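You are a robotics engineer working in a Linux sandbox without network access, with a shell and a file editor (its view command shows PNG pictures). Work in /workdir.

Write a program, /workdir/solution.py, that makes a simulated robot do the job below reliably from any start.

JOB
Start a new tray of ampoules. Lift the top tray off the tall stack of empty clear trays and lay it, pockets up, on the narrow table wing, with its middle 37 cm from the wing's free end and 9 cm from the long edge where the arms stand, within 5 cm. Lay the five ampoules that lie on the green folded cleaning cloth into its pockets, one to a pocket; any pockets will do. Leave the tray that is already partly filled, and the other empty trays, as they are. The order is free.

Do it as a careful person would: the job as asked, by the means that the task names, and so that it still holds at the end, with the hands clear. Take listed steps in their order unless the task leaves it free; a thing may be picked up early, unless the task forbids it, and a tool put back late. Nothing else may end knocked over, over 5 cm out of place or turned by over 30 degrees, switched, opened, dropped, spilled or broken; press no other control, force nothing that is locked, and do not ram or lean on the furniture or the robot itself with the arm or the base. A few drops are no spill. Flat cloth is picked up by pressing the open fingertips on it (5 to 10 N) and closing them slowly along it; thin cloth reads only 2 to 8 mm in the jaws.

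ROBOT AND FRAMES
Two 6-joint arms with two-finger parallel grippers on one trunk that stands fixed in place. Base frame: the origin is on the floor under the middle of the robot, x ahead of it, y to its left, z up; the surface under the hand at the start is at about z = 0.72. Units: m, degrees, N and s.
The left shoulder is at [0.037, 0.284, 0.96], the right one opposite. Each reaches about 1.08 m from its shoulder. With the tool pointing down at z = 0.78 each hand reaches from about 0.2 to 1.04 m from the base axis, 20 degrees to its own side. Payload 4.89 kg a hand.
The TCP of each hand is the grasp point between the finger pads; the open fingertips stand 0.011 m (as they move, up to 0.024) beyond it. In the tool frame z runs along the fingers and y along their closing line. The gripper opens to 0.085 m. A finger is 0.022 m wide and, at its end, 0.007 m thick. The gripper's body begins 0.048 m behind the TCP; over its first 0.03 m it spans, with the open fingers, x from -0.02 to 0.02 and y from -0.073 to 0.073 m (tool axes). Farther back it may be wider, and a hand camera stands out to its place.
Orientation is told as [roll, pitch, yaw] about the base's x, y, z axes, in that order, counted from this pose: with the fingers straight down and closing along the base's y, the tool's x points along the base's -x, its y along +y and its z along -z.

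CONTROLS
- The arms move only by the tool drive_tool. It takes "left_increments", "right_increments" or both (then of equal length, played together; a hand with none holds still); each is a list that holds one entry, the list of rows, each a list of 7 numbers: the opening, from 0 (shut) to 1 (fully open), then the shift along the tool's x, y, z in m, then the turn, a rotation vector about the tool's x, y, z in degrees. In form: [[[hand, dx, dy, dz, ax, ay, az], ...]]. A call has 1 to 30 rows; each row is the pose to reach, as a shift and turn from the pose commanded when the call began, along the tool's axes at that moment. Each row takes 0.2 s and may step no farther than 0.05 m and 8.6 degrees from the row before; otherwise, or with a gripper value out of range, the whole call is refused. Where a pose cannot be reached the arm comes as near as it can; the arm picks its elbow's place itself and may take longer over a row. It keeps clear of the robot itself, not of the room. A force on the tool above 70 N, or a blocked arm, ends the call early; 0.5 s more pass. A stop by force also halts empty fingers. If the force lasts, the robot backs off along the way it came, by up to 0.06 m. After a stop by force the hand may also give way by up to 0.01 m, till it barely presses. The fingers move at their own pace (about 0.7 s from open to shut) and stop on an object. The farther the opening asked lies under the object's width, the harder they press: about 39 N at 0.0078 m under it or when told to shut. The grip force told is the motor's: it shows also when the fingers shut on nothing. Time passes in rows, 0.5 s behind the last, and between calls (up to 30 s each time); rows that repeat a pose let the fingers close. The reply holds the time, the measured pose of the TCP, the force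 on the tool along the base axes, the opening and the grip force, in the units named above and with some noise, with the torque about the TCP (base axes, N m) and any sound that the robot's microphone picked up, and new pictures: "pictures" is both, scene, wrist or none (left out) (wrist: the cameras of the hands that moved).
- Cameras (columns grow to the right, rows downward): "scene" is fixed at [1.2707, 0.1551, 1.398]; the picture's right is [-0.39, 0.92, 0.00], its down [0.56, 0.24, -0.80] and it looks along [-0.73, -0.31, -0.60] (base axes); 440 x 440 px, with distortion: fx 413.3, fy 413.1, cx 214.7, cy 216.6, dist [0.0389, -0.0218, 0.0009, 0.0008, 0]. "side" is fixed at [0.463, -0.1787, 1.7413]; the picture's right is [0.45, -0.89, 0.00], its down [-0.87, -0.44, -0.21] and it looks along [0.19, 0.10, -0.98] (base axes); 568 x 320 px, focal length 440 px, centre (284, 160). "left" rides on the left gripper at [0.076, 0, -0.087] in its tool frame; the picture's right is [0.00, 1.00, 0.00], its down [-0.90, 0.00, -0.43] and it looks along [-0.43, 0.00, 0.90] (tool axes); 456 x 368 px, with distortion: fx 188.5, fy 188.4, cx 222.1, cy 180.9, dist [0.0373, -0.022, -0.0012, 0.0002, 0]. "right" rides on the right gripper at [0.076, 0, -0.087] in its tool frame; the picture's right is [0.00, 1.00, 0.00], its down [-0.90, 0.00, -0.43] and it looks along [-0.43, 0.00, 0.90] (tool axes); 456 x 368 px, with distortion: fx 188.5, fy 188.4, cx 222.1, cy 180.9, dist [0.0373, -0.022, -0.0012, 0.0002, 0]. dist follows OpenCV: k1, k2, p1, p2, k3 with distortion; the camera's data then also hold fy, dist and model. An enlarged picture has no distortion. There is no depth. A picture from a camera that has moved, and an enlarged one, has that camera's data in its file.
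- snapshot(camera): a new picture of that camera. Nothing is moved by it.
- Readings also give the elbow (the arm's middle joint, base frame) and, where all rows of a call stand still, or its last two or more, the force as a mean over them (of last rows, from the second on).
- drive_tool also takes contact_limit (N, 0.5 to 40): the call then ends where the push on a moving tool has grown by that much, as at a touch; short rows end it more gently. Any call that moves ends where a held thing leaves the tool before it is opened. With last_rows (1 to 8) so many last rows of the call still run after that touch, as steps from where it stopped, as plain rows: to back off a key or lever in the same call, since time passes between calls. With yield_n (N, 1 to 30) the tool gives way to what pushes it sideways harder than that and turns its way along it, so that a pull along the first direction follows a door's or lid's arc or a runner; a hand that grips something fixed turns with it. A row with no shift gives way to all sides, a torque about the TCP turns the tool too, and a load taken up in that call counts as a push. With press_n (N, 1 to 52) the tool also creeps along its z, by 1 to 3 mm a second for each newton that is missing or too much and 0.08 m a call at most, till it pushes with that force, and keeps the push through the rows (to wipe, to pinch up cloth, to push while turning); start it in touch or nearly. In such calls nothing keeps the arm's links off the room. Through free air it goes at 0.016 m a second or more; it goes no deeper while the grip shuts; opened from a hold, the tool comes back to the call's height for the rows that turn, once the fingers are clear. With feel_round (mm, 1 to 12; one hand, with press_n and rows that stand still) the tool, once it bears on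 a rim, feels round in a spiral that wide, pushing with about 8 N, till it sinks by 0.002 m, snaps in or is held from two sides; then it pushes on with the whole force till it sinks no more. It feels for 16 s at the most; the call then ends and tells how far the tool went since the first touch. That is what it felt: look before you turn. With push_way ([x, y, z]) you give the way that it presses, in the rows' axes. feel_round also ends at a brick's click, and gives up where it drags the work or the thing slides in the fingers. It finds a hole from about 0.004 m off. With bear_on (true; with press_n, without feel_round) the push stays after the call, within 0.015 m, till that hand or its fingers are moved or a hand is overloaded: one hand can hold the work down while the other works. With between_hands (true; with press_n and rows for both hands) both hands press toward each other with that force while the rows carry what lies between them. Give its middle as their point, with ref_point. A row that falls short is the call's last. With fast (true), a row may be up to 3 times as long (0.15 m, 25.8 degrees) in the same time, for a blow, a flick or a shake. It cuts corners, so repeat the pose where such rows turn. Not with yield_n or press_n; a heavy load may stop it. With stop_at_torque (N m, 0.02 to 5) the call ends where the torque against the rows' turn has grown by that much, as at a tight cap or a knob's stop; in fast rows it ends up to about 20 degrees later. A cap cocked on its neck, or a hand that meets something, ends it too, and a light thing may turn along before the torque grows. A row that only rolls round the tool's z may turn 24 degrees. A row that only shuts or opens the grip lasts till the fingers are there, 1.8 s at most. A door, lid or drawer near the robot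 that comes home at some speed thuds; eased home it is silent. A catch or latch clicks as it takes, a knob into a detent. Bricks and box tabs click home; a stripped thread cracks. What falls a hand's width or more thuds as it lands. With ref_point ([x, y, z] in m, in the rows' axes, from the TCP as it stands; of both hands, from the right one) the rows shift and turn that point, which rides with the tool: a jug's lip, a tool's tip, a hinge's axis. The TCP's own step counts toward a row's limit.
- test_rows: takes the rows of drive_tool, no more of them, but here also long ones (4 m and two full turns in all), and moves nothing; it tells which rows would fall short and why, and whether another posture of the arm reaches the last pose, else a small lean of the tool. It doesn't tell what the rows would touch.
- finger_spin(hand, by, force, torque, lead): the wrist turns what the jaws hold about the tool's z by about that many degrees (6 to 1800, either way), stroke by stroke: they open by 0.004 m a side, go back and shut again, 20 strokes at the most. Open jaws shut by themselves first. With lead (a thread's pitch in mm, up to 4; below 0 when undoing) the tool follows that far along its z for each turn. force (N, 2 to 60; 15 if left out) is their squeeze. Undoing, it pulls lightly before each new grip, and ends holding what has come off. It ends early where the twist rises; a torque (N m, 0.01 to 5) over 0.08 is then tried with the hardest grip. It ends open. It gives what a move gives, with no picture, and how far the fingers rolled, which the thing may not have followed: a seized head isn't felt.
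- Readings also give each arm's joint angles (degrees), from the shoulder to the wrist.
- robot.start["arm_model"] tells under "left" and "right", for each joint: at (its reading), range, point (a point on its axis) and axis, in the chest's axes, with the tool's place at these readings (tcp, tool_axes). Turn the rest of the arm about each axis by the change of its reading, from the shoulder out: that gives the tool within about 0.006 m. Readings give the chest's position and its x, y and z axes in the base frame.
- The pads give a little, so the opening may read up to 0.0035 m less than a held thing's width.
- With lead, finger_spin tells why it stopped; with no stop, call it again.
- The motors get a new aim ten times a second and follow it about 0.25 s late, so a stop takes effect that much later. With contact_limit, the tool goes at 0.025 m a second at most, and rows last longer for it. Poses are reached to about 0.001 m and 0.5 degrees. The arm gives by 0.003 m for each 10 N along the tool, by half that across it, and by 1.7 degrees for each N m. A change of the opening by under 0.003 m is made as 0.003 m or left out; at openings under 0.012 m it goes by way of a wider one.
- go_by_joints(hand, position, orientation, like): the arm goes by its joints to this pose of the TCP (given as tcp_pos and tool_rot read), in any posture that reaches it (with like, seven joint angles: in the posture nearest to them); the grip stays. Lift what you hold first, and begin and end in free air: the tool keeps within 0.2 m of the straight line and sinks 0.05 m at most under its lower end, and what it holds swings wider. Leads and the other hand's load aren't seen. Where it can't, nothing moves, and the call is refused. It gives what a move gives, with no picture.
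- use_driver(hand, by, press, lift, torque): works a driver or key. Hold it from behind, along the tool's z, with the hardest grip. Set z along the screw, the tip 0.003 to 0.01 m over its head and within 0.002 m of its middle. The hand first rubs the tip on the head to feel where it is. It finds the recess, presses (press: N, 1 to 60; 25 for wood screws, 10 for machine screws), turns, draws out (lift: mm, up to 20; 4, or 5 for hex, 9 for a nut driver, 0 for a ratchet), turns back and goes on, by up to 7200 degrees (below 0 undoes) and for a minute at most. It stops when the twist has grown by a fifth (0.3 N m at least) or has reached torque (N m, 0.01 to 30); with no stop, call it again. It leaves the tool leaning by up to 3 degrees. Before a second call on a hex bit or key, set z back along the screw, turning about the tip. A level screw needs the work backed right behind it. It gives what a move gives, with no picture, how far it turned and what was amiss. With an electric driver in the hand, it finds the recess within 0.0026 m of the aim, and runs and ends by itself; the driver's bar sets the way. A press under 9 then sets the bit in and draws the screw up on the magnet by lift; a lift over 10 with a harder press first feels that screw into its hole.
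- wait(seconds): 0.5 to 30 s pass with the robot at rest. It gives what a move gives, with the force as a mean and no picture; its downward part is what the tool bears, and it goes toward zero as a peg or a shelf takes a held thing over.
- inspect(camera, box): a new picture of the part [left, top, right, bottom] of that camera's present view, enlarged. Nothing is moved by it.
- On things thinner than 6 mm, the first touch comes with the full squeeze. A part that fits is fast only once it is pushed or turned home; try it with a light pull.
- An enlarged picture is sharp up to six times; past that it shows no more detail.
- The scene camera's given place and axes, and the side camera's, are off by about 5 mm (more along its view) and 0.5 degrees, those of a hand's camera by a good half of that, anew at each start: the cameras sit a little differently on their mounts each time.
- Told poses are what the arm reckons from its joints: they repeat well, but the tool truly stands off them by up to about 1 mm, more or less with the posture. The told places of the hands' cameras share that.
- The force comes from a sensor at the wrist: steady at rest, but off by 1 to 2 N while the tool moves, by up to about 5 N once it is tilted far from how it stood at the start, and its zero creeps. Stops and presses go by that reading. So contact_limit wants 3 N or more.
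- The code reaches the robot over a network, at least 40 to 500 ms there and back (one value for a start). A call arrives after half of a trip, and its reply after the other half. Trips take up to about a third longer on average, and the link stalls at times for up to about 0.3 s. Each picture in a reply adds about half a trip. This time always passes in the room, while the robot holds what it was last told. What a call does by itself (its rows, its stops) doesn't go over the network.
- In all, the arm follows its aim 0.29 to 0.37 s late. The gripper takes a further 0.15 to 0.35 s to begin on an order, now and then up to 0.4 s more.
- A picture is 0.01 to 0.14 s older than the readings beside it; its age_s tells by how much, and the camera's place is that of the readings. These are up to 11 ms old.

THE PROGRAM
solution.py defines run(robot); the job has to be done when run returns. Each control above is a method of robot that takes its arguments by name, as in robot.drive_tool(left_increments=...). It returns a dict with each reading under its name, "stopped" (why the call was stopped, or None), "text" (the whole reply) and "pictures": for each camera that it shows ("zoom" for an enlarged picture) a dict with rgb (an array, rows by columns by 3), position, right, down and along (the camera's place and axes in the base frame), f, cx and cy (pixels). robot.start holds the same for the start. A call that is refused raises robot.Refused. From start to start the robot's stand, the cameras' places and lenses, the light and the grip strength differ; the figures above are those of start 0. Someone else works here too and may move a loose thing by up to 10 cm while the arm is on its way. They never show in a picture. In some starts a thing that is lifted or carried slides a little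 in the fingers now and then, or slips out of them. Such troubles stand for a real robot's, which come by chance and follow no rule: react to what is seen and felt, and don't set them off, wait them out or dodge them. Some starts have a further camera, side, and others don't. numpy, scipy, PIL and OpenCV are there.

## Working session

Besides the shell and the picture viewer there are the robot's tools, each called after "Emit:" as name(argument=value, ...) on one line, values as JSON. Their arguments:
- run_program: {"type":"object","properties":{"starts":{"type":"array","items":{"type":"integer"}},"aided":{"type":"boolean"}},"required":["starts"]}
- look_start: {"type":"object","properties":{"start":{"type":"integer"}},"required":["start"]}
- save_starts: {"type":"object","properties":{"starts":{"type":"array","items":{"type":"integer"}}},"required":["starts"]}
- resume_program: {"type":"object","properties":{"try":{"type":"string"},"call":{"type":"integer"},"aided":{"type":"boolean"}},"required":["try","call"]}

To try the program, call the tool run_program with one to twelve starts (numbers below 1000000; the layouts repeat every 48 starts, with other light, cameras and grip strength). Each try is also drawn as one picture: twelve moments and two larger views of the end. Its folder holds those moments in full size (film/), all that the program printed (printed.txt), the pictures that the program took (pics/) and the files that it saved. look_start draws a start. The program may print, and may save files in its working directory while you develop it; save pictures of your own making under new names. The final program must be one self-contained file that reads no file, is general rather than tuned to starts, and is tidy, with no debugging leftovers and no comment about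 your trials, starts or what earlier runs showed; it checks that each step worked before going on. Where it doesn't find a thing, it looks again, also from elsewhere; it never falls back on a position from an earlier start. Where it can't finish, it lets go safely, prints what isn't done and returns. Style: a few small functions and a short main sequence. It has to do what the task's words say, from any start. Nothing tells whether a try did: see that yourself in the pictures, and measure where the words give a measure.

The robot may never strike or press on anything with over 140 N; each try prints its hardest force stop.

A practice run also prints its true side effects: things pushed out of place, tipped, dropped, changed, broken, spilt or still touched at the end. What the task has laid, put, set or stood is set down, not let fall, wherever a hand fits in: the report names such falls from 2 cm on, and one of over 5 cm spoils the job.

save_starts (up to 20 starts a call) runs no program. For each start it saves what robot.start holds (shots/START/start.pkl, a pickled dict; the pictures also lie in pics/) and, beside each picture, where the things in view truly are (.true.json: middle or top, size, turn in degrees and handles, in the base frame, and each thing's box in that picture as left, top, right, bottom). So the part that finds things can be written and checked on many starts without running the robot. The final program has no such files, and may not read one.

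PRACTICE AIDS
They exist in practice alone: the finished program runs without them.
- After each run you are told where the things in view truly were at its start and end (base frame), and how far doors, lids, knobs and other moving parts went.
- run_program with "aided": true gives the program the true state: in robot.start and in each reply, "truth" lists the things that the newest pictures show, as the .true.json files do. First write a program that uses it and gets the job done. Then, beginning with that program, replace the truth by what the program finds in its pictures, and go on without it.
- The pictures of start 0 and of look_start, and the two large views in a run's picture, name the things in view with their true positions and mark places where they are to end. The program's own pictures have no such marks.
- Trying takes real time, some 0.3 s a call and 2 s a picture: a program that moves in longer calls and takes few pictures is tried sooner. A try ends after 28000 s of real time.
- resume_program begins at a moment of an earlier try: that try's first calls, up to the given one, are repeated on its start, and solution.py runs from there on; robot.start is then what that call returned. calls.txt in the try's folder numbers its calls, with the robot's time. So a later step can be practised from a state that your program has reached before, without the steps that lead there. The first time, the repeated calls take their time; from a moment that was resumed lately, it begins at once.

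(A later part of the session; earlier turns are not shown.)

View /workdir/view/a.png

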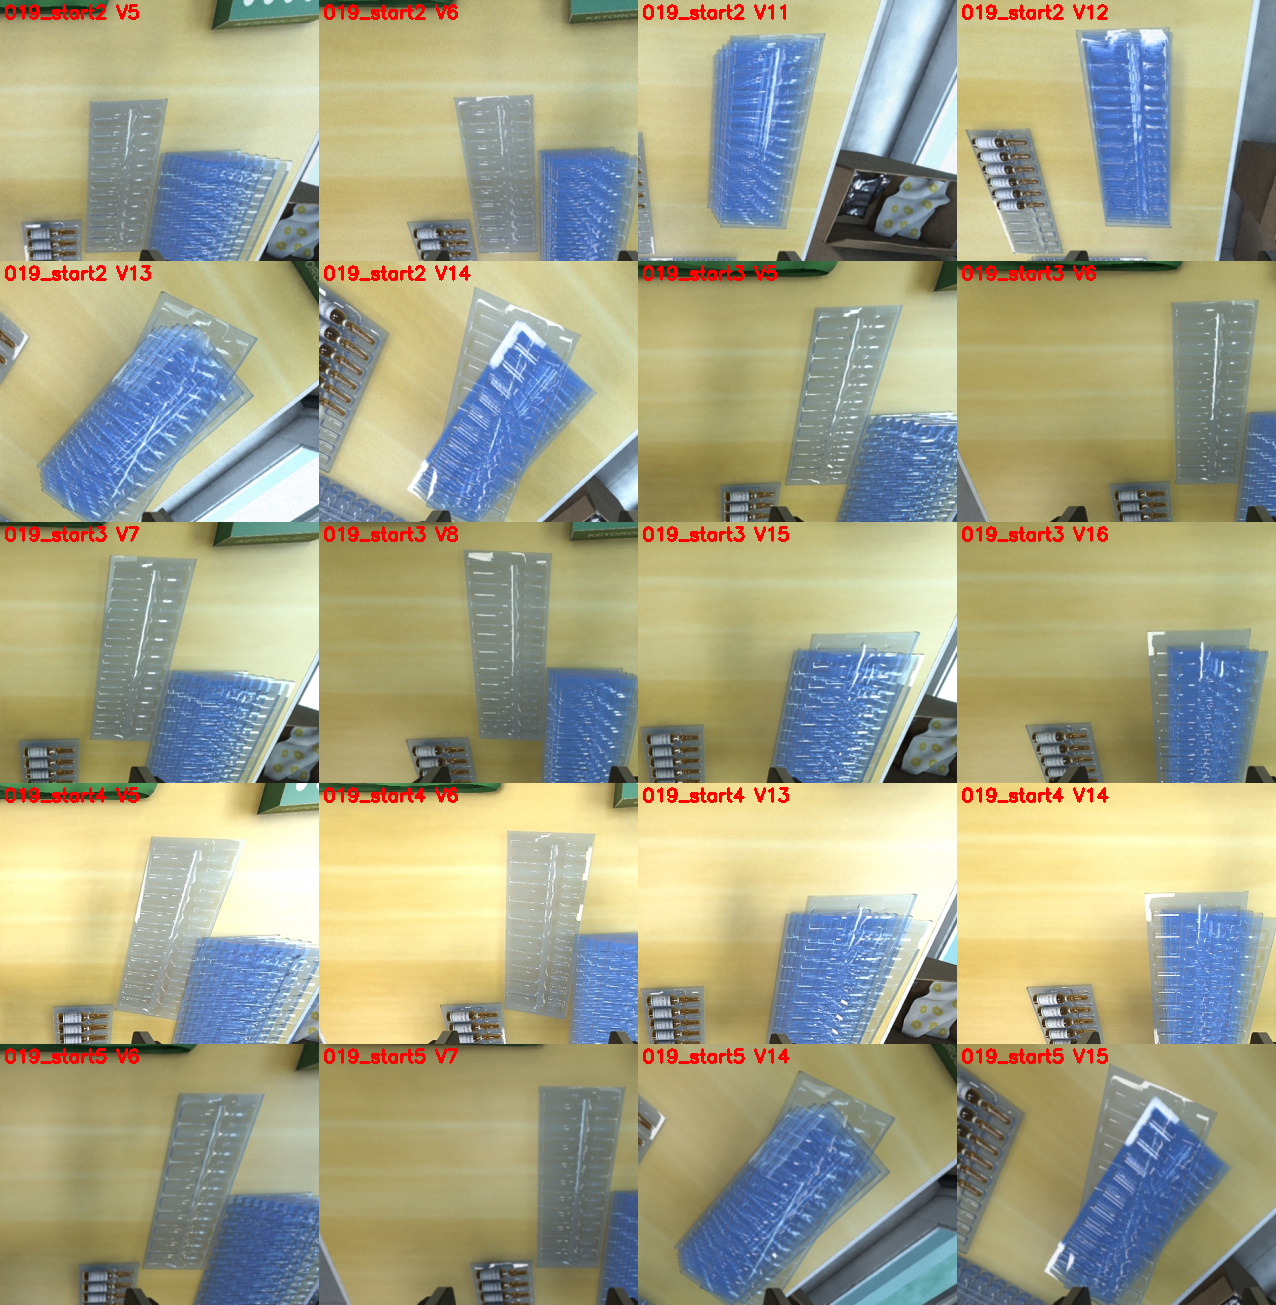

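```bash
cd /workdir; wc -l dev/*.py; cat dev/sol.py
```

```text
    17 dev/amp.py
    31 dev/base.py
   112 dev/collect.py
    41 dev/drop_tray.py
    17 dev/drops.py
    53 dev/hook.py
    22 dev/inh.py
    20 dev/lv.py
    15 dev/mont.py
    16 dev/off.py
   692 dev/sol.py
   631 dev/sol_v1.py
   671 dev/sol_v2.py
    23 dev/t1.py
    45 dev/t10.py
    38 dev/t11.py
    29 dev/t12.py
    19 dev/t13.py
    17 dev/t14.py
    24 dev/t15.py
    22 dev/t16.py
    28 dev/t17.py
    30 dev/t18.py
    11 dev/t19.py
    15 dev/t2.py
    20 dev/t20.py
    20 dev/t3.py
    56 dev/t4.py
    27 dev/t5.py
    13 dev/t5b.py
    19 dev/t6.py
    27 dev/t7.py
    29 dev/t8.py
    44 dev/t9.py
     8 dev/up.py
    13 dev/v0.py
    76 dev/vis.py
  2991 total
"""Lay the top tray of the tall stack on the table wing and fill it with the five ampoules from the cloth.

Lengths are in mm and angles in degrees. A tray's frame sits in the middle of its rim, with x along the
pockets towards their neck ends. An ampoule's frame sits in its middle, with x towards its tip.
"""
from collections import namedtuple

import cv2
import numpy as np
from scipy.ndimage import gaussian_filter1d
from scipy.spatial.transform import Rotation
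from scipy.stats import siegelslopes

TABLE = 720
FROM_FREE_END, FROM_LONG_EDGE = 370, 90
AMPOULES = 5
TRAY_WIDTH, TRAY_LENGTH, TRAY_HEIGHT = 59.2, 141.2, 7
POCKETS = np.arange(-58.5, 59, 13)
LABEL, SEAT = -12, 0.8
RIM = 8
FINGER = 24.2
CLEAR = TABLE + 85
YELLOW, RED, LIGHT, WOOD = np.eye(4, dtype=np.float32)
AMBER = RED + YELLOW / 2


class Unfinished(Exception):
    """The job cannot go on."""


Site = namedtuple("Site", "wing goal lane cloth others")


# ---------------------------------------------------------------- geometry

def turn(x=0.0, y=0.0, z=0.0):
    return Rotation.from_rotvec([x, y, z], degrees=True).as_matrix()


class Pose(namedtuple("Pose", "pos R")):
    def __matmul__(self, other):
        return Pose(self.place(other.pos), self.R @ other.R)

    def place(self, points):
        return self.pos + np.asarray(points, float) @ self.R.T

    def local(self, points):
        return (points - self.pos) @ self.R

    def inverse(self):
        return Pose(-self.pos @ self.R, self.R.T)

    def shifted(self, x=0.0, y=0.0, z=0.0):
        return Pose(self.place([x, y, z]), self.R)

    def turned(self, x=0.0, y=0.0, z=0.0):
        return Pose(self.pos, self.R @ turn(x, y, z))

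    def at_height(self, z):
        return Pose(np.array([*self.pos[:2], z]), self.R)

    def levelled(self):
        return level(self.pos, np.degrees(np.arctan2(self.R[1, 0], self.R[0, 0])))

    def apart(self, other):
        return np.linalg.norm((self.pos - other.pos)[:2])


def level(pos, yaw=0.0):
    return Pose(np.array(pos, float), turn(z=yaw))


# ---------------------------------------------------------------- pictures

class View:
    """An undistorted picture as yellowness, redness and lightness, with its camera's pose."""

    def __init__(self, picture, camera):
        rgb = cv2.GaussianBlur(picture["rgb"].astype(np.float32), (0, 0), 0.7)
        r, g, b = np.log(rgb + 10).transpose(2, 0, 1)
        yellow = (r + g) / 2 - b
        wood = 0.4 * np.tanh((yellow - np.percentile(yellow, 75)) / 0.4)
        self.tones = np.dstack([yellow, r - g, (rgb.mean(2) + 1) / 128, wood]).astype(np.float32)
        self.camera, self.f, self.centre = camera, picture["f"], np.array([picture["cx"], picture["cy"]])

    def project(self, points):
        p = self.camera.local(points)
        return self.centre + self.f * p[..., :2] / np.maximum(p[..., 2:], 1)

    def sample(self, pixels):
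        pixels = pixels.astype(np.float32)
        return cv2.remap(self.tones, pixels[..., 0], pixels[..., 1], cv2.INTER_LINEAR,
                         borderMode=cv2.BORDER_REPLICATE)

    def plan(self, pose, xs, ys):
        """The tones on a grid in the pose's x-y plane."""
        return self.sample(self.project(pose.place(np.stack(np.broadcast_arrays(xs[:, None], ys, 0), -1))))


def match_edges(view, pose, outline, reach):
    """Points on the outline, and for each the picture's nearest edge, its normal and its weight."""
    points, ways, tones = [], [], []
    for a, b, tone in outline(pose.local(view.camera.pos)):
        way = np.subtract(b, a)
        n = max(2, int(np.linalg.norm(way) / 2))
        points += [a + way * (i + 0.5) / n for i in range(n)]
        ways += [way / np.linalg.norm(way)] * n
        tones += [tone] * n
    pixels = view.project(pose.place(points))
    along = view.project(pose.place(np.add(points, ways))) - pixels
    along /= np.linalg.norm(along, axis=1, keepdims=True)
    across = along[:, ::-1] * [1, -1]
    scale = view.f / np.linalg.norm(view.camera.pos - pose.pos)
    steps = np.arange(-reach * scale - 2, reach * scale + 2, 0.25)
    strips = pixels[:, None] + steps[:, None] * across[:, None]
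    profiles = np.mean([view.sample(strips + k * along[:, None]) for k in (-1.5, 0, 1.5)], 0)
    slopes = 4 * gaussian_filter1d(np.einsum("nsc,nc->ns", profiles, tones), 4, order=1)
    best = np.argmax(slopes * np.exp(-0.5 * (steps / (reach * scale)) ** 2), 1)
    weights = np.clip(slopes[np.arange(len(best)), best] / 0.03, 0, 1)
    return np.array(points), pixels + steps[best, None] * across, across / scale, weights


def fit(views, outline, guess, slack, reach):
    """The pose near the guess that lays the outline on the pictures' edges, and the share that agrees."""
    def pose(x):
        return guess.shifted(*x[:3]).turned(*x[3:])

    def misses(x):
        return np.concatenate([((view.project(pose(x).place(points)) - pixels) * across).sum(1)
                               for view, (points, pixels, across, _) in zip(views, edges)])

    x, stiffness = np.zeros(6), (0.5 / np.array(slack)) ** 2
    for reach in [*np.geomspace(reach, 1, 5), 1]:
        edges = [match_edges(view, pose(x), outline, reach) for view in views]
        weights = np.concatenate([found[3] for found in edges])
        for _ in range(3):
            miss = misses(x)
            slope = np.array([(misses(x + step) - miss) / 0.01 for step in np.eye(6) * 0.01])
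            pull = slope * weights / (1 + (miss / (0.3 * reach)) ** 2)
            x = x - np.linalg.solve(pull @ slope.T + np.diag(stiffness), pull @ miss + stiffness * x)
    return pose(x), np.mean(weights * (np.abs(misses(x)) < 0.5))


def best_fit(views, outline, guesses, slack, reach):
    return max((fit(views, outline, guess, slack, reach) for guess in guesses), key=lambda found: found[1])


def search(views, rate, frames, radius, size, step, least):
    """Poses in the frames' planes, within the radius, that the rating likes in all views; the best first."""
    span, hits = np.arange(-radius - size, radius + size, step), []
    near = np.hypot(span[:, None], span) < radius
    for frame in frames:
        score = np.mean([rate(view.plan(frame, span, span), step) for view in views], 0)
        for i, j in np.argwhere(near & (score > least) & (score == cv2.dilate(score, np.ones((7, 7))))):
            hits.append((score[i, j], frame.shifted(span[i], span[j])))
    kept = []
    for _, pose in sorted(hits, key=lambda hit: -hit[0]):
        if all(pose.apart(other) > 6 * step for other in kept):
            kept.append(pose)
    return kept


def patch(plan, step, x, y, length, width):
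    """For each cell of a plan, the mean over the rectangle that lies at (x, y) from it."""
    mean = cv2.blur(plan, (int(width / step) | 1, int(length / step) | 1))
    return np.roll(mean, (-round(x / step), -round(y / step)), (0, 1))


# ---------------------------------------------------------------- what things look like
# An outline lists edges (start, end, tone) as seen from the eye; the tone rises to the edge's left.

def finger_outline(eye):
    edges = [((-9.6, 49.5, -10.4), (-9.6, 43.6, -10.4)), ((-7, 42.6, -10.7), (6, 42.6, -10.7)),
             ((10.5, 42.6, -5.7), (10.5, 42.6, 5.3))]
    mirror = np.array([1, -1, 1])
    return [edge for a, b in edges for edge in ((b, a, LIGHT), (mirror * a, mirror * b, LIGHT))]


def tray_outline(eye):
    corners = np.array([(1, 1, 0), (1, -1, 0), (-1, -1, 0), (-1, 1, 0), (1, 1, 0)]) * [TRAY_WIDTH, TRAY_LENGTH, 0] / 2
    return [(a, b, YELLOW) for a, b in zip(corners, corners[1:])]


def stack_outline(eye):
    """Only those edges of a tray that hide the trays under it."""
    return [(a, b, WOOD) for a, b, _ in tray_outline(eye)
            if ((a + b) / 2 - eye) @ (a + b) / np.linalg.norm(a + b) > 0.2 * eye[2]]


def ampoule_outline(eye):
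    def at(x, radius, angle):
        angle = np.arctan2(eye[1], eye[2]) + np.radians(angle)
        return np.array([x, radius * np.sin(angle), radius * np.cos(angle)])

    edges = [(at(24.7, 1, 90), at(24.7, 1, -90), -AMBER)]
    for angle in (-50, -25, 0, 25):
        edges += [(at(-21.2, 5.5, angle), at(-21.2, 5.5, angle + 25), YELLOW),
                  (at(-2.7, 5.5, angle + 25), at(-2.7, 5.5, angle), YELLOW)]
    for a, b in (((-24, 5.2), (-22, 5.2)), ((8, 3.3), (13, 2.6)), ((13, 2.6), (22, 2.3))):
        edges += [(at(*a, 90), at(*b, 90), -AMBER), (at(*b, -90), at(*a, -90), -AMBER)]
    return edges


def rate_tray(plan, step):
    """Clear plastic takes yellow out of what lies under it, on all four sides of a rectangle."""
    dx, dy = (np.clip((np.roll(plan @ WOOD, -1, k) - np.roll(plan @ WOOD, 1, k)) / 0.15, -1, 1) for k in (0, 1))
    sides = [sign * side for sign in (1, -1)
             for side in (patch(dx, step, sign * TRAY_WIDTH / 2, 0, 0, TRAY_LENGTH),
                          patch(dy, step, 0, sign * TRAY_LENGTH / 2, TRAY_WIDTH, 0))]
    return (np.mean(sides, 0) + np.min(sides, 0)) / 2


def rate_label(plan, step):
    """A white label between an amber foot and shoulder, with a thin amber neck beyond."""
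    def darker(a, b):
        return 1 - (a @ LIGHT) / (b @ LIGHT)

    def stands_out(a, b):
        return np.maximum((a - b) @ RED, darker(a, b))

    label, foot, behind, shoulder, neck, left, right = (patch(plan, step, *box) for box in (
        (0, 0, 14, 7), (-12, 0, 3, 7), (-19, 0, 3, 7), (12, 0, 3, 7), (26, 0, 12, 4), (26, 7, 12, 3), (26, -7, 12, 3)))
    return np.min([(foot - label) @ YELLOW, (shoulder - label) @ YELLOW, (neck - label) @ YELLOW,
                   darker(foot, label), 3 * darker(shoulder, label), stands_out(foot, behind),
                   2 * stands_out(neck, left), 2 * stands_out(neck, right), 0.5 - np.abs(label @ RED)], 0)


def spot_ampoules(views, middle, radius, heights):
    frames = [level([*middle.pos[:2], TABLE + z], yaw) for z in heights for yaw in range(-180, 180, 10)]
    return [label.shifted(-LABEL) for label in search(views, rate_label, frames, radius, 35, 1.5, 0.17)]


def spot_trays(views, middle, radius, heights, leans=(0,), least=0.45):
    frames = [level([*middle.pos[:2], TABLE + z], yaw).turned(y=lean)
              for z in heights for yaw in range(-90, 90, 4) for lean in leans]
    return search(views, rate_tray, frames, radius, 80, 2, least)


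def guess_ampoules(views, middle, radius):
    """Both ways round that an ampoule may lie at each label in view."""
    spots = spot_ampoules(views, middle, radius, range(6, 36, 4))
    return [guess for spot in spots for guess in (spot.shifted(z=-3), spot.shifted(2 * LABEL, z=-3).turned(z=180))]


def measure_ampoules(views, guesses):
    fits = [fit(views, ampoule_outline, guess, [5, 5, 10, 0.1, 10, 10], 3) for guess in guesses]
    found = []
    for pose, agreement in sorted(fits, key=lambda one: -one[1]):
        if agreement > 0.65 and all(pose.shifted(LABEL).apart(other.shifted(LABEL)) > 8 for other in found):
            found.append(pose)
    return found


def measure_tray(views, middle, others):
    """The tray in view that is none of the others, be it lying or leaning; None if there is none."""
    def is_new(tray, agreement):
        near = [other for other in others if tray.apart(other) < 40]
        on_top = agreement > 0.8 and all(tray.pos[2] > other.pos[2] + 3.5 for other in near)
        return (on_top or not near) and min(bareness([view], tray, 25, 66) for view in views) < 0.1

    best, best_agreement = None, 0.6
    for leans, outline in (((0,), stack_outline), ((-55, -40, -25, 25, 40, 55), tray_outline)):
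        for spot in spot_trays(views, middle, 80, range(7, 80, 7), leans, 0.22)[:8]:
            tray, agreement = best_fit(views, outline, [spot.shifted(z=z) for z in (0, 6, 12)], [10] * 6, 8)
            if agreement > best_agreement and is_new(tray, agreement):
                best, best_agreement = tray, agreement
        if best_agreement > 0.72:
            break
    return best


def bareness(views, middle, half_x, half_y):
    """The share of a rectangle that shows bare wood in any of the views."""
    xs, ys = np.linspace(-half_x, half_x, 15), np.linspace(-half_y, half_y, 30)
    return np.mean(np.max([view.plan(middle, xs, ys) @ WOOD for view in views], 0) > -0.2)


def necks_ahead(views, tray):
    """Whether the band without pocket walls, where the ampoules' necks begin, lies on the tray's +x side."""
    def ripple(side):
        band = np.mean([view.plan(tray, side * np.arange(3.0, 9), np.arange(-62, 62, 0.5)) for view in views], (0, 1))
        return np.median(np.abs(gaussian_filter1d(band @ YELLOW, 2, order=1)))

    return ripple(1) < ripple(-1)


def largest_patch(mask):
    mask = cv2.morphologyEx(mask.astype(np.uint8), cv2.MORPH_OPEN, np.ones((3, 3)))
    _, labels, stats, _ = cv2.connectedComponentsWithStats(mask)
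    return labels == 1 + np.argmax(np.append(stats[1:, cv2.CC_STAT_AREA], 0))


def wing_corner(view):
    """Where the near long edge meets the free end, x across the wing; None if that is not in view."""
    xs, ys = np.arange(200.0, 1200, 4), np.arange(-600.0, 700, 4)
    yellow, red, light, _ = view.plan(level([0, 0, TABLE]), xs, ys).transpose(2, 0, 1)
    wood = yellow * light >= np.percentile(yellow * light, 92)
    top = largest_patch((yellow > np.median(yellow[wood]) / 2.5) & (light > np.median(light[wood]) / 2)
                        & (np.abs(red - np.median(red[wood])) < 0.13))
    rows, columns = top.sum(1) > 40, top.sum(0) > 25
    if not rows.any() or not columns.any():
        return None
    near, end = xs[top.argmax(0)][columns], np.median(ys[-1 - top[:, ::-1].argmax(1)][rows])
    slope, offset = siegelslopes(near, ys[columns])
    corner = level([offset + slope * end, end, TABLE], -np.degrees(np.arctan(slope)))
    straight = np.median(np.abs(near - offset - slope * ys[columns])) < 4
    in_view = np.abs(view.project(corner.pos) / view.centre - 1).max() < 0.9
    return corner.shifted(-RIM, RIM) if straight and in_view else None


def patch_pose(view, wing, choose, height):
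    """The middle of the largest patch on the wing that choose picks, with y along the patch's length."""
    xs, ys = np.arange(10.0, 400, 3), np.arange(-650.0, -10, 3)
    frame = wing.at_height(TABLE + height)
    cells = np.argwhere(largest_patch(choose(cv2.blur(view.plan(frame, xs, ys), (5, 5)))))
< truncated lines 355-413 >
...apart(self.home) > 20:
            self.travel(self.home)

    def lower(self, pose):
        """Creep to the pose, and ease off where something is touched on the way."""
        near = pose.shifted(z=8)
        touched = self.aim.pos[2] > near.pos[2] + 4 and self.move(near, step=5, rest=0, contact_limit=3.5)
        if touched or self.move(pose, step=2, rest=0, contact_limit=3.5):
            self.move(self.aim.shifted(z=0.8))

    def reach(self, pose, opening):
        """Come down to the pose from above; whether the hand got there."""
        self.travel(pose.shifted(z=8).at_height(max(CLEAR, pose.pos[2] + 20)), opening=opening)
        self.lower(pose)
        return self.pose.pos[2] < pose.pos[2] + 2.5

    def push(self, start, end):
        """Push with shut fingers from the start to the end."""
        if self.reach(start, opening=0):
            self.move(end.at_height(self.aim.pos[2]), step=3, contact_limit=5)
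        self.move(self.aim.shifted(z=25), step=12)

    def holds(self):
        return self.width > self.opening + 2.5

    def carry(self, *poses):
        """Whether what the fingers hold has come through the poses with them; if not, they are empty."""
        if self.holds() and self.move(*poses, step=30):
            self.read(self.robot.wait(seconds=1))
            self.set_down()
        return self.holds()

    def set_down(self):
        if self.holds():
            self.lower(self.aim.at_height(TABLE + 20))
            self.move(opening=min(85, self.width + 10), rest=2)

    def picture(self, target, half_x, half_y):
        """An enlarged view of a rectangle round the target, from where the hand is."""
        whole = self.robot.start["pictures"][self.side]
        corners = (self.pose @ self.mount).local(target.place([(i * half_x, j * half_y, 0) for i in (-1, 1) for j in (-1, 1)]))
        pixels = [whole["cx"], whole["cy"]] + whole["f"] * corners[:, :2] / np.maximum(corners[:, 2:], 1)
        size = np.array(whole["rgb"].shape[1::-1])
        box = [*np.clip(pixels.min(0), 0, size - 40), *np.clip(pixels.max(0), 40, size)]
        picture = self.robot.inspect(camera=self.side, box=[int(v) for v in box])["pictures"]["zoom"]
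        return View(picture, told_camera(picture) @ self.told_mount.inverse() @ self.mount)

    def look(self, target, eye, half_x, half_y, yaw=0):
        """The same, from an eye point in the target's frame and with the fingers out of the way."""
        hand = target.turned(z=yaw)
        self.travel(Pose(target.place(eye) - hand.R @ self.mount.pos, hand.R), opening=85)
        return self.picture(target, half_x, half_y)

    def calibrate(self, bare):
        """Find how the camera really sits, from its own open fingertips seen against bare wood."""
        for y in (0, 60, -60):
            self.travel(bare.shifted(-50, y, 90), opening=85)
            view = self.picture(self.pose.shifted(z=-5), 28, 64)
            fingers, agreement = fit([view], finger_outline, self.pose, [4, 4, 4, 0.4, 0.4, 0.4], 14)
            if agreement > 0.85:
                self.mount = fingers.inverse() @ view.camera
                return
        raise Unfinished(f"the {self.side} camera does not show its fingers clearly")


def told_camera(picture):
    return Pose(1000 * np.array(picture["position"]), np.array([picture[k] for k in ("right", "down", "along")]).T)


def steps_between(a, b, step):
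    """Poses from a to b; turning by way of roll, pitch and yaw never winds the wrist past its rear."""
    start, end = (Rotation.from_matrix(p.R).as_euler("xyz", degrees=True) for p in (a, b))
    n = int(np.ceil(max(np.linalg.norm(b.pos - a.pos) / step, np.abs(end - start).sum() / min(8, step / 3)) - 0.01))
    return [Pose(a.pos + t * (b.pos - a.pos), Rotation.from_euler("xyz", start + t * (end - start), degrees=True).as_matrix())
            for t in np.linspace(0, 1, n + 1)[1:]]


def as_row(change):
    to_tool = np.array([-1, 1, -1])
    return [*(to_tool * change.pos / 1000).tolist(), *(to_tool * Rotation.from_matrix(change.R).as_rotvec(degrees=True)).tolist()]


# ---------------------------------------------------------------- finding things

def find_wing(hand):
    for x, y in ((620, 150), (520, 250), (700, 50), (480, 100)):
        corner = wing_corner(hand.look(level([x, y, TABLE]), (-76, 0, 490), 900, 900))
        if corner is not None:
            return corner
    raise Unfinished("the wing's free end was not found")


def overviews(hand, wing):
    """Views of the whole wing, each from another place."""
    for x, y in ((-50, -20), (-90, 60), (-70, -100)):
        yield hand.look(wing.shifted(200, -320), (x, y, 420), 210, 330)


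def within(tray, point, margin):
    return np.all(np.abs(tray.local(point)[:2]) < np.array([TRAY_WIDTH, TRAY_LENGTH]) / 2 + margin)


def look_at_tray(hand, spot, others):
    """The tray at or near the spot that is none of the others, and the views of it."""
    spot = spot.levelled()
    spot = spot.turned(z=180) if spot.R[0, 0] < 0 else spot
    views = [hand.look(spot, (x, 26, 172), 80, 110, yaw=-90) for x in (-55, 30)]
    return measure_tray(views, spot, others), views


def barest_lane(view, goal, stack):
    """A place in line with the goal from which a tray can cross to the stack over bare wood."""
    across, along, _ = goal.local(stack.pos)

    def merit(y):
        return bareness([view], goal.shifted(across / 2 - 40, y), across / 2, TRAY_LENGTH / 2) - abs(y - along) / 3000

    return goal.shifted(y=max(range(-100, 101, 5), key=merit))


def survey(hand, wing, goal):
    """The site, the top tray of the tall stack and the views of that."""
    for view in overviews(hand, wing):
        stack, cloth = patch_pose(view, wing, bluest, 40), patch_pose(view, wing, green, 20)
        if stack is None or cloth is None:
            continue
        top, views = look_at_tray(hand, stack.shifted(z=15), [])
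        if top is not None and top.pos[2] > TABLE + 25:
            flat = spot_trays([view], wing.shifted(200, -320), 320, [9])
            others = [top.shifted(z=-TRAY_HEIGHT), *(tray.shifted(z=10) for tray in flat if tray.apart(top) > 40)]
            return Site(wing, goal, barest_lane(view, goal, top), cloth, others), top, views
    raise Unfinished("the tall stack and the green cloth were not found")


def find_tray(hand, site, spot):
    """The new tray and the views of it, sought at the spot first and then all over the wing."""
    tray, views = look_at_tray(hand, spot, site.others)
    wide = overviews(hand, site.wing)
    while tray is None:
        view = next(wide, None)
        if view is None:
            raise Unfinished("the new tray was not found again")
        places = spot_trays([view], site.wing.shifted(200, -320), 320, [9, 25], least=0.35)
        for place in sorted(places, key=spot.apart):
            if tray is None and all(place.apart(other) > 20 for other in site.others):
                tray, views = look_at_tray(hand, place, site.others)
    return tray if necks_ahead(views, tray) else tray.turned(z=180), views


def look_closely(hand, spot, half_x, half_y):
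    return [hand.look(spot, eye, half_x, half_y) for eye in ((-10, 20, 150), (-70, -20, 150))]


def find_ampoule(hand, site, tray):
    """The loose ampoule nearest to the tray, sought on the cloth first and then all over the wing."""
    def loose(ampoule):
        x, y, _ = site.wing.local(ampoule.pos)
        return 0 < x < 400 and -620 < y < 0 and not any(within(one, ampoule.pos, 0) for one in [tray, *site.others])

    for place in [site.cloth, *(site.wing.shifted(x, y) for x in (110, 280) for y in (-130, -310, -490))]:
        place = level(place.pos).at_height(TABLE + 20)
        view = hand.look(place, (-45, 0, 250), 130, 140)
        spots = spot_ampoules([view], place, 170, [10, 28])
        for spot in sorted(filter(loose, spots), key=tray.apart):
            spot = level(spot.pos).at_height(TABLE + 20)
            views = look_closely(hand, spot, 45, 45)
            found = list(filter(loose, measure_ampoules(views, guess_ampoules(views, spot, 40))))
            if found:
                return min(found, key=spot.apart)
    raise Unfinished("no more loose ampoules were found")


def look_into_tray(hand, tray):
    """The tray as it lies now and the ampoules on it; None for the tray if it is no longer there."""
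    views = look_closely(hand, tray.levelled(), 50, 90)
    tray, agreement = fit(views, tray_outline, tray, [10, 10, 1, 0.1, 0.1, 10], 8)
    if agreement < 0.75:
        return None, []
    guesses = [guess for guess in guess_ampoules(views, tray, 85) if within(tray, guess.pos, 15)]
    ampoules = measure_ampoules(views, guesses + [tray.shifted(SEAT, y) for y in POCKETS])
    return tray, [ampoule for ampoule in ampoules if within(tray, ampoule.pos, 3)]


# ---------------------------------------------------------------- the tray

def tray_grip(views, tray):
    """The hand's pose on the tray's rim, as near its middle as there is room for both fingers."""
    def merit(y):
        return min(bareness(views, tray.shifted(x, y), 7, 15) for x in (-39, 39)) - abs(y) / 200

    return level([0, max(range(-55, 56, 5), key=merit), 15], -90 if tray.R[0, 0] > 0 else 90)


def move_tray(hand, site, tray, grip):
    """Take the tray by its rim and lay it on the goal; returns where it is likely to be now."""
    if hand.reach(tray @ grip, opening=70):
        hand.move(opening=54, rest=2)
    high = max(one.pos[2] for one in [tray, *site.others] if one.apart(tray) < 180) + 12
    aside = site.lane.shifted(0.65 * site.lane.local(tray.pos)[0]).at_height(high)
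    route = [aside, site.lane.shifted(z=42), site.goal.shifted(z=25), site.goal.shifted(z=16)]
    if hand.carry(tray.at_height(high) @ grip) and hand.carry(*(pose @ grip for pose in route)):
        hand.lower(site.goal.shifted(z=TRAY_HEIGHT - 3) @ grip)
    spot = hand.pose @ grip.inverse()
    hand.move(opening=70, rest=2)
    hand.move(hand.aim.shifted(z=25), step=12)
    return spot.at_height(TABLE + 20)


def push_off(hand, site, tray):
    """Push a tray that leans on its side along its length, towards the lane, so that it comes to lie."""
    line = tray.levelled().shifted(-6 * np.sign(tray.R[2, 0])).at_height(TABLE + FINGER + 5)
    line = line.turned(z=180) if line.R[0, 0] < 0 else line
    way = np.sign(site.lane.local(tray.pos)[1]) * -1
    hand.push(line.shifted(y=-way * (TRAY_LENGTH / 2 + 20)), line.shifted(y=-way * 25))
    return line.shifted(y=way * 50)


def lies_at(tray, goal, margin):
    flat = tray.R[2, 2] > 0.997 and tray.pos[2] < TABLE + 11
    return flat and tray.apart(goal) < margin and tray.R[:, 0] @ goal.R[:, 0] > 0.7


def lay_tray(hand, site, tray, views):
    for _ in range(8):
        if lies_at(tray, site.goal, 15):
            return tray
        leans = abs(tray.R[2, 0]) > 0.35
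        spot = push_off(hand, site, tray) if leans else move_tray(hand, site, tray, tray_grip(views, tray))
        tray, views = find_tray(hand, site, spot)
    raise Unfinished("the new tray does not lie at its place")


# ---------------------------------------------------------------- the ampoules

def in_pocket(tray, ampoule):
    x, y, z = tray.local(ampoule.pos)
    along, slant, _ = ampoule.R[:, 0] @ tray.R
    return abs(x) < 9 and np.abs(POCKETS - y).min() < 3 and z < 3.5 and along > 0 and abs(slant) < 0.1


def is_seated(tray, ampoule):
    return in_pocket(tray, ampoule) and abs(tray.local(ampoule.pos)[0] - SEAT) < 1.9 and abs(ampoule.R[2, 0]) < 0.085


def free_pocket(tray, ampoules):
    """The first pocket with room for the fingers on both sides, or else the roomiest."""
    taken = [tray.local(ampoule.pos)[1] for ampoule in ampoules]
    return max(POCKETS, key=lambda y: min([22, *np.abs(np.subtract(taken, y))]))


def take_ampoule(hand, ampoule, trays):
    """Grip its body so that its foot will hang lower; where a tray is in the way, only roll it off that."""
    grip = ampoule.shifted(-7).levelled().turned(y=10).shifted(z=FINGER - 3)
    if hand.reach(grip, opening=23):
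        hand.move(opening=4, rest=2)
    else:
        hand.move(hand.aim.shifted(y=-15 * np.sign(grip.local(min(trays, key=grip.apart).pos)[1])), step=4)


def move_ampoule(hand, site, ampoule, tray, pocket):
    """Dip the ampoule's foot into the pocket, draw it back against the pocket's end and let it lie down."""
    def over(tray, x):
        return tray.levelled().shifted(SEAT + x - held.pos[0], pocket - held.pos[1], FINGER + 2.2)

    take_ampoule(hand, ampoule, [tray, *site.others])
    held, high = hand.pose.inverse() @ ampoule, TABLE + 62
    if hand.carry(hand.aim.at_height(high)) and hand.carry(over(tray, 4).at_height(high)):
        tray, agreement = fit([hand.picture(tray, 45, 85)], tray_outline, tray, [10, 10, 1, 0.1, 0.1, 10], 8)
        if agreement < 0.65:
            hand.carry((ampoule @ held.inverse()).at_height(high))
            hand.set_down()
        elif hand.carry(over(tray, 4).at_height(high), over(tray, 4).shifted(z=10)):
            hand.lower(over(tray, 4))
            hand.move(over(tray, -3).at_height(hand.aim.pos[2]), step=2)
    hand.move(opening=16, rest=2)
    hand.move(hand.aim.shifted(z=15), step=12)


def nudge(hand, ampoule, tray):
    """Push an ampoule that rests on an end of its pocket along with shut fingers, till it drops in."""
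    x, y, _ = tray.local(ampoule.pos)
    side = np.sign(x - SEAT)
    hand.push(*(tray.levelled().shifted(at, y, FINGER + 2.2) for at in (x + 41 * side, SEAT + 34.5 * side)))


def fill_tray(left, right, site, tray):
    for _ in range(4 * AMPOULES):
        seen, ampoules = look_into_tray(left, tray)
        if seen is None or not lies_at(seen, site.goal, 36):
            tray = lay_tray(right, site, *find_tray(right, site, tray))
            continue
        tray, askew = seen, [ampoule for ampoule in ampoules if not is_seated(seen, ampoule)]
        if len(ampoules) >= AMPOULES and not askew:
            return
        ampoule = askew[0] if askew else find_ampoule(left, site, tray)
        if in_pocket(tray, ampoule):
            nudge(left, ampoule, tray)
        else:
            move_ampoule(left, site, ampoule, tray, free_pocket(tray, [a for a in ampoules if a is not ampoule]))
    raise Unfinished("not all five ampoules lie in pockets")


def run(robot):
    left, right = Hand(robot, "left"), Hand(robot, "right")
    left.other, right.other = right, left
    try:
        wing = find_wing(left)
        goal = wing.shifted(FROM_LONG_EDGE, -FROM_FREE_END)
        left.calibrate(goal)
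        right.calibrate(goal)
        site, top, views = survey(right, wing, goal)
        tray = lay_tray(right, site, top, views)
        fill_tray(left, right, site, tray)
        print("Done: the new tray lies at its place with five ampoules in its pockets.")
    except (Unfinished, robot.Refused) as why:
        print("Not done:", why)
    for hand in (left, right):
        hand.set_down()
        hand.park()
```

```bash
cd /workdir; cat mk.sh; cat dev/hook.py; cat dev/drop_tray.py; cat dev/lv.py; cat dev/t2.py; cat dev/drops.py; cat dev/amp.py; ls runs | tail -30
```

```text
cat /workdir/dev/sol.py /workdir/dev/hook.py > /workdir/solution.py


# ======== development logging ========
import pickle as _pk, functools as _ft, time as _tm
_LOG, _VIEWS, _ST = [], [], {}
def _f(v):
    if isinstance(v, Site) and _ST.get('site'): return 'site'
    if isinstance(v, Site): _ST['site'] = 1
    if isinstance(v, Pose):
        return '<%.1f %.1f %.1f|%.1f %.1f %.1f>' % (*v.pos, *Rotation.from_matrix(v.R).as_euler('xyz', degrees=True))
    if isinstance(v, View): return 'V%d' % v.n
    if isinstance(v, Hand): return v.side
    if isinstance(v, (list, tuple)): return '[' + ', '.join(map(_f, v)) + ']'
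    if isinstance(v, (float, np.floating)): return '%.2f' % v
    if isinstance(v, np.ndarray): return str(np.round(v, 1))
    if callable(v): return v.__name__
    return str(v)
def _say(s):
    _LOG.append('%6.1f #%d %s' % (_ST.get('t', 0), _ST.get('n', 0), s))
def _trace(name, args=False):
    fn = globals()[name]
    @_ft.wraps(fn)
    def w(*a, **k):
        if args: _say(name + ' ' + _f(a))
        r = fn(*a, **k); _say(name + ' -> ' + _f(r)); return r
    globals()[name] = w
for _n in ('find_wing', 'survey', 'look_at_tray', 'find_tray', 'find_ampoule', 'look_into_tray', 'best_fit', 'necks_ahead', 'tray_grip'): _trace(_n)
for _n in ('move_tray', 'move_ampoule', 'nudge', 'push_off'): _trace(_n, True)
_vi = View.__init__
def _vinit(self, p, cam):
    _vi(self, p, cam); self.n = len(_VIEWS)
    _VIEWS.append((dict(rgb=cv2.imencode('.png', p['rgb'])[1], f=p['f'], cx=p['cx'], cy=p['cy']), tuple(cam), _ST.get('truth')))
    _say('V%d' % self.n)
View.__init__ = _vinit
class _Spy:
    def __init__(s, r): s.r, s.start, s.Refused = r, r.start, r.Refused
    def __getattr__(s, name):
        def call(**k):
            out = getattr(s.r, name)(**k)
            _ST['n'] = _ST.get('n', 0) + 1; _ST['t'] = out.get('time_s', _ST.get('t', 0)); _ST['truth'] = out.get('truth')
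            if name == 'drive_tool':
                side = 'left' if 'left_increments' in k else 'right'; rows = k[side + '_increments'][0]
                _say('  %s %d rows open %.0f -> %s %s w %.1f gf %s F %s %s %s' % (side[0], len(rows), rows[-1][0] * 85, np.round(np.array(out[side + '_tcp_pos']) * 1000, 1), out[side + '_tool_rot'], out[side + '_width'] * 1000,
                     out[side + '_gripper_force'], out[side + '_contact_force'], 'lim' if 'contact_limit' in k else '', ('STOP ' + str(out['stopped'])) if out['stopped'] else '') + ''.join(' SOUND ' + l for l in out['text'].split('\n') if 'sound' in l.lower() or 'short' in l.lower()))
            return out
        return call
_run = run
def run(robot):
    try:
        _run(_Spy(robot))
    finally:
        open('log.txt', 'w').write('\n'.join(_LOG) + '\n'); _pk.dump(_VIEWS, open('views.pkl', 'wb'))
        print('t', _ST.get('t'), 'trays', sum('move_tray [' in l for l in _LOG), 'amps', sum('move_ampoule [' in l for l in _LOG), 'nudges', sum('nudge [' in l for l in _LOG), 'slips', sum('held thing left' in l for l in _LOG))

# ======== practice: let the tray fall on the way, to try the recovery ========
_DROP = {}
_call0 = _Spy.__getattr__
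def _call1(s, name):
    inner = _call0(s, name)
    def call(**k):
        key = _DROP.get('side', 'right') + '_increments'
        if name == 'drive_tool' and _DROP.get('at') is not None and key in k and len(k[key][0]) > 8 and abs(k[key][0][0][0] * 85 - _DROP['shut']) < 0.1:
            rows, at = [list(r) for r in k[key][0]], _DROP.pop('at')
            at = min(at, len(rows) - 1)
            for r in rows[at:]: r[0] = (_DROP['shut'] + 18) / 85
            inner(**{key: [rows[:at + 3]]})
            out = inner(**{key: [[[_DROP['shut'] / 85, 0, 0, 0, 0, 0, 0]] * 2]})
            out['stopped'] = 'dropped'; _say('DROPPED at row %d' % at)
            return out
        return inner(**k)
    return call
_Spy.__getattr__ = _call1
def _truth(name):
    return [(t['centre'], t['yaw'], t['tilt']) for t in (_ST.get('truth') or []) if t['name'] == name and 'centre' in t]
def _run(robot):
    rng = np.random.default_rng(int(robot.start['pictures']['scene']['rgb'].sum()))
    left, right = Hand(robot, "left"), Hand(robot, "right")
    left.other, right.other = right, left
    wing = find_wing(left); goal = wing.shifted(FROM_LONG_EDGE, -FROM_FREE_END)
    right.calibrate(goal)
    site, top, views = survey(right, wing, goal); tray = top
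    try:
        for n in range(6):
            rng.random(3); at = int(rng.choice([0, 1, 1, 1, 2, 2, 3, 5])); _DROP.update(at=at, shut=54); n0 = sum('move_tray [' in l for l in _LOG)
            print('drop', at, end=' ')
            tray = lay_tray(right, site, tray, views)
            print('ok in', sum('move_tray [' in l for l in _LOG) - n0, end='; ')
            tray, views = find_tray(right, site, tray)
            back = site._replace(goal=top.shifted(z=-7), lane=site.lane.at_height(top.pos[2] - 20), others=site.others + [tray.at_height(top.pos[2])])
            move_tray(right, back, tray, tray_grip(views, tray))
            tray, views = find_tray(right, site, top)
    except Unfinished as why:
        print('Not done:', why)
    right.park()
"""helpers to look at logged views"""
import pickle, cv2, numpy as np, sys, importlib
sys.path.insert(0,'/workdir/dev')
import sol
from sol import *
from mont import mont
def load(run):
    return pickle.load(open(f'/workdir/runs/{run}/views.pkl','rb'))
def rgb(v): return cv2.imdecode(v[0]['rgb'],1)
def V(v):
    p=dict(v[0]); p['rgb']=rgb(v); return View(p,Pose(*v[1]))
def bgr(v): return rgb(v)[...,::-1].copy()
def f(v):
    if v is None: return 'None'
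    return '<%.1f %.1f %.1f|%.1f %.1f %.1f>' % (*v.pos, *Rotation.from_matrix(v.R).as_euler('xyz', degrees=True))
def show(items,dst='/workdir/view/a.png',cols=3,k=1):
    ims=[bgr(load(r)[n]) for r,n in items]
    h=max(i.shape[0] for i in ims); w=max(i.shape[1] for i in ims)
    ims=[cv2.copyMakeBorder(i,0,h-i.shape[0],0,w-i.shape[1],0) for i in ims]
    mont(ims,dst,cols,k,[f'{r} V{n}' for r,n in items])
from drops import *
from inh import poses,P
import time
C=[c for p in sys.argv[1:] for c in cases(p)]
bf=sol.best_fit; got=[]
def spy(*a):
    r=bf(*a); got.append(r); return r
sol.best_fit=spy
for run,vs,T,l in C:
    D=load(run); views=[V(D[n]) for n in vs]; t=T[0]; c=np.array(t['centre'])*1000
    L=open(f'/workdir/runs/{run}/log.txt').read().split('\n')
    o=np.array([x for x in D[vs[0]][2] if 'wing' in x['name']][0]['top'])*1000
    others=[level(o+[116,-49,47]),level(o+[-16,-118,19]),level(o+[50,-222,19])]
    t0=time.time(); got.clear(); r=measure_tray(views,level(c+[10,-8,0]),others)
    print(run,vs,c,t['yaw']+90,t['tilt'],f(r),'%.1fs'%(time.time()-t0),sorted([round(float(a),2) for p,a in got if r is None or p.apart(r)>8])[::-1][:3],[round(float(a),2) for p,a in got if p is r],r and tray_grip(views,r).pos[1])
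from lv import *
import re,glob
def cases(pattern):
    out=[]
    for d in sorted(glob.glob(f'/workdir/runs/{pattern}')):
        run=d.split('/')[-1]; L=open(d+'/log.txt').read().split('\n'); D=load(run)
        for i,l in enumerate(L):
            if 'DROPPED' in l or 'held thing left' in l:
                vs=[int(x.split('V')[-1]) for x in L[i:] if re.search(r' V\d+$',x)][:2]
                T=[t for n in vs for t in (D[n][2] or []) if t['name']=='empty ampoule tray' and 'centre' in t]
                out.append((run,vs,T,l))
    return out
if __name__=='__main__':
    C=cases(sys.argv[1]); items=[]
    for run,vs,T,l in C:
        print(run,vs,l[-16:],[(t['centre'],t['yaw'],t['tilt']) for t in T[:1]]); items+=[(run,n) for n in vs]
    show(items,cols=4,k=0.7)
import sys,re,numpy as np
from scipy.spatial.transform import Rotation as Ro
def poses(s): return [np.array([float(x) for x in m.replace('|',' ').split()]) for m in re.findall(r'<([^<>]*)>',s)]
def rel(t,a):
    R=Ro.from_euler('xyz',t[3:],degrees=True).as_matrix(); A=Ro.from_euler('xyz',a[3:],degrees=True).as_matrix()
    p=(a[:3]-t[:3])@R; ax=A[:,0]@R
    return '(%.1f %.1f %.1f p%.1f y%.0f)'%(*p,-np.degrees(np.arcsin(ax[2])),np.degrees(np.arctan2(ax[1],ax[0])))
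for run in sys.argv[1:]:
    print('==',run)
    for l in open(f'/workdir/runs/{run}/log.txt'):
        h=l[:12]
        if 'look_into_tray ->' in l:
            P=poses(l.split('->',1)[1])
            print(h,'TRAY',np.round(P[0],1).tolist() if P else None,' '.join(rel(P[0],a) for a in sorted(P[1:],key=lambda a:a[1])))
        elif 'move_ampoule [' in l: print(h,'  move',re.findall(r'<[^<>]*>',l)[0],l.split(',')[-1].strip())
        elif 'pose_in_hand' in l: print(h,'     hand',re.findall(r'<[^<>]*>',l)[0])
        elif 'STOP' in l or 'SOUND' in l: print(l[:190].rstrip())
011_start6
012_start1
012_start11
012_start12
012_start3
012_start5
012_start7
012_start8
012_start9
013_start3
014_start0
015_start0
016_start1
016_start2
016_start3
016_start4
016_start5
016_start7
017_start2
017_start3
017_start4
017_start5
018_start2
018_start3
018_start4
018_start5
019_start2
019_start3
019_start4
019_start5
```

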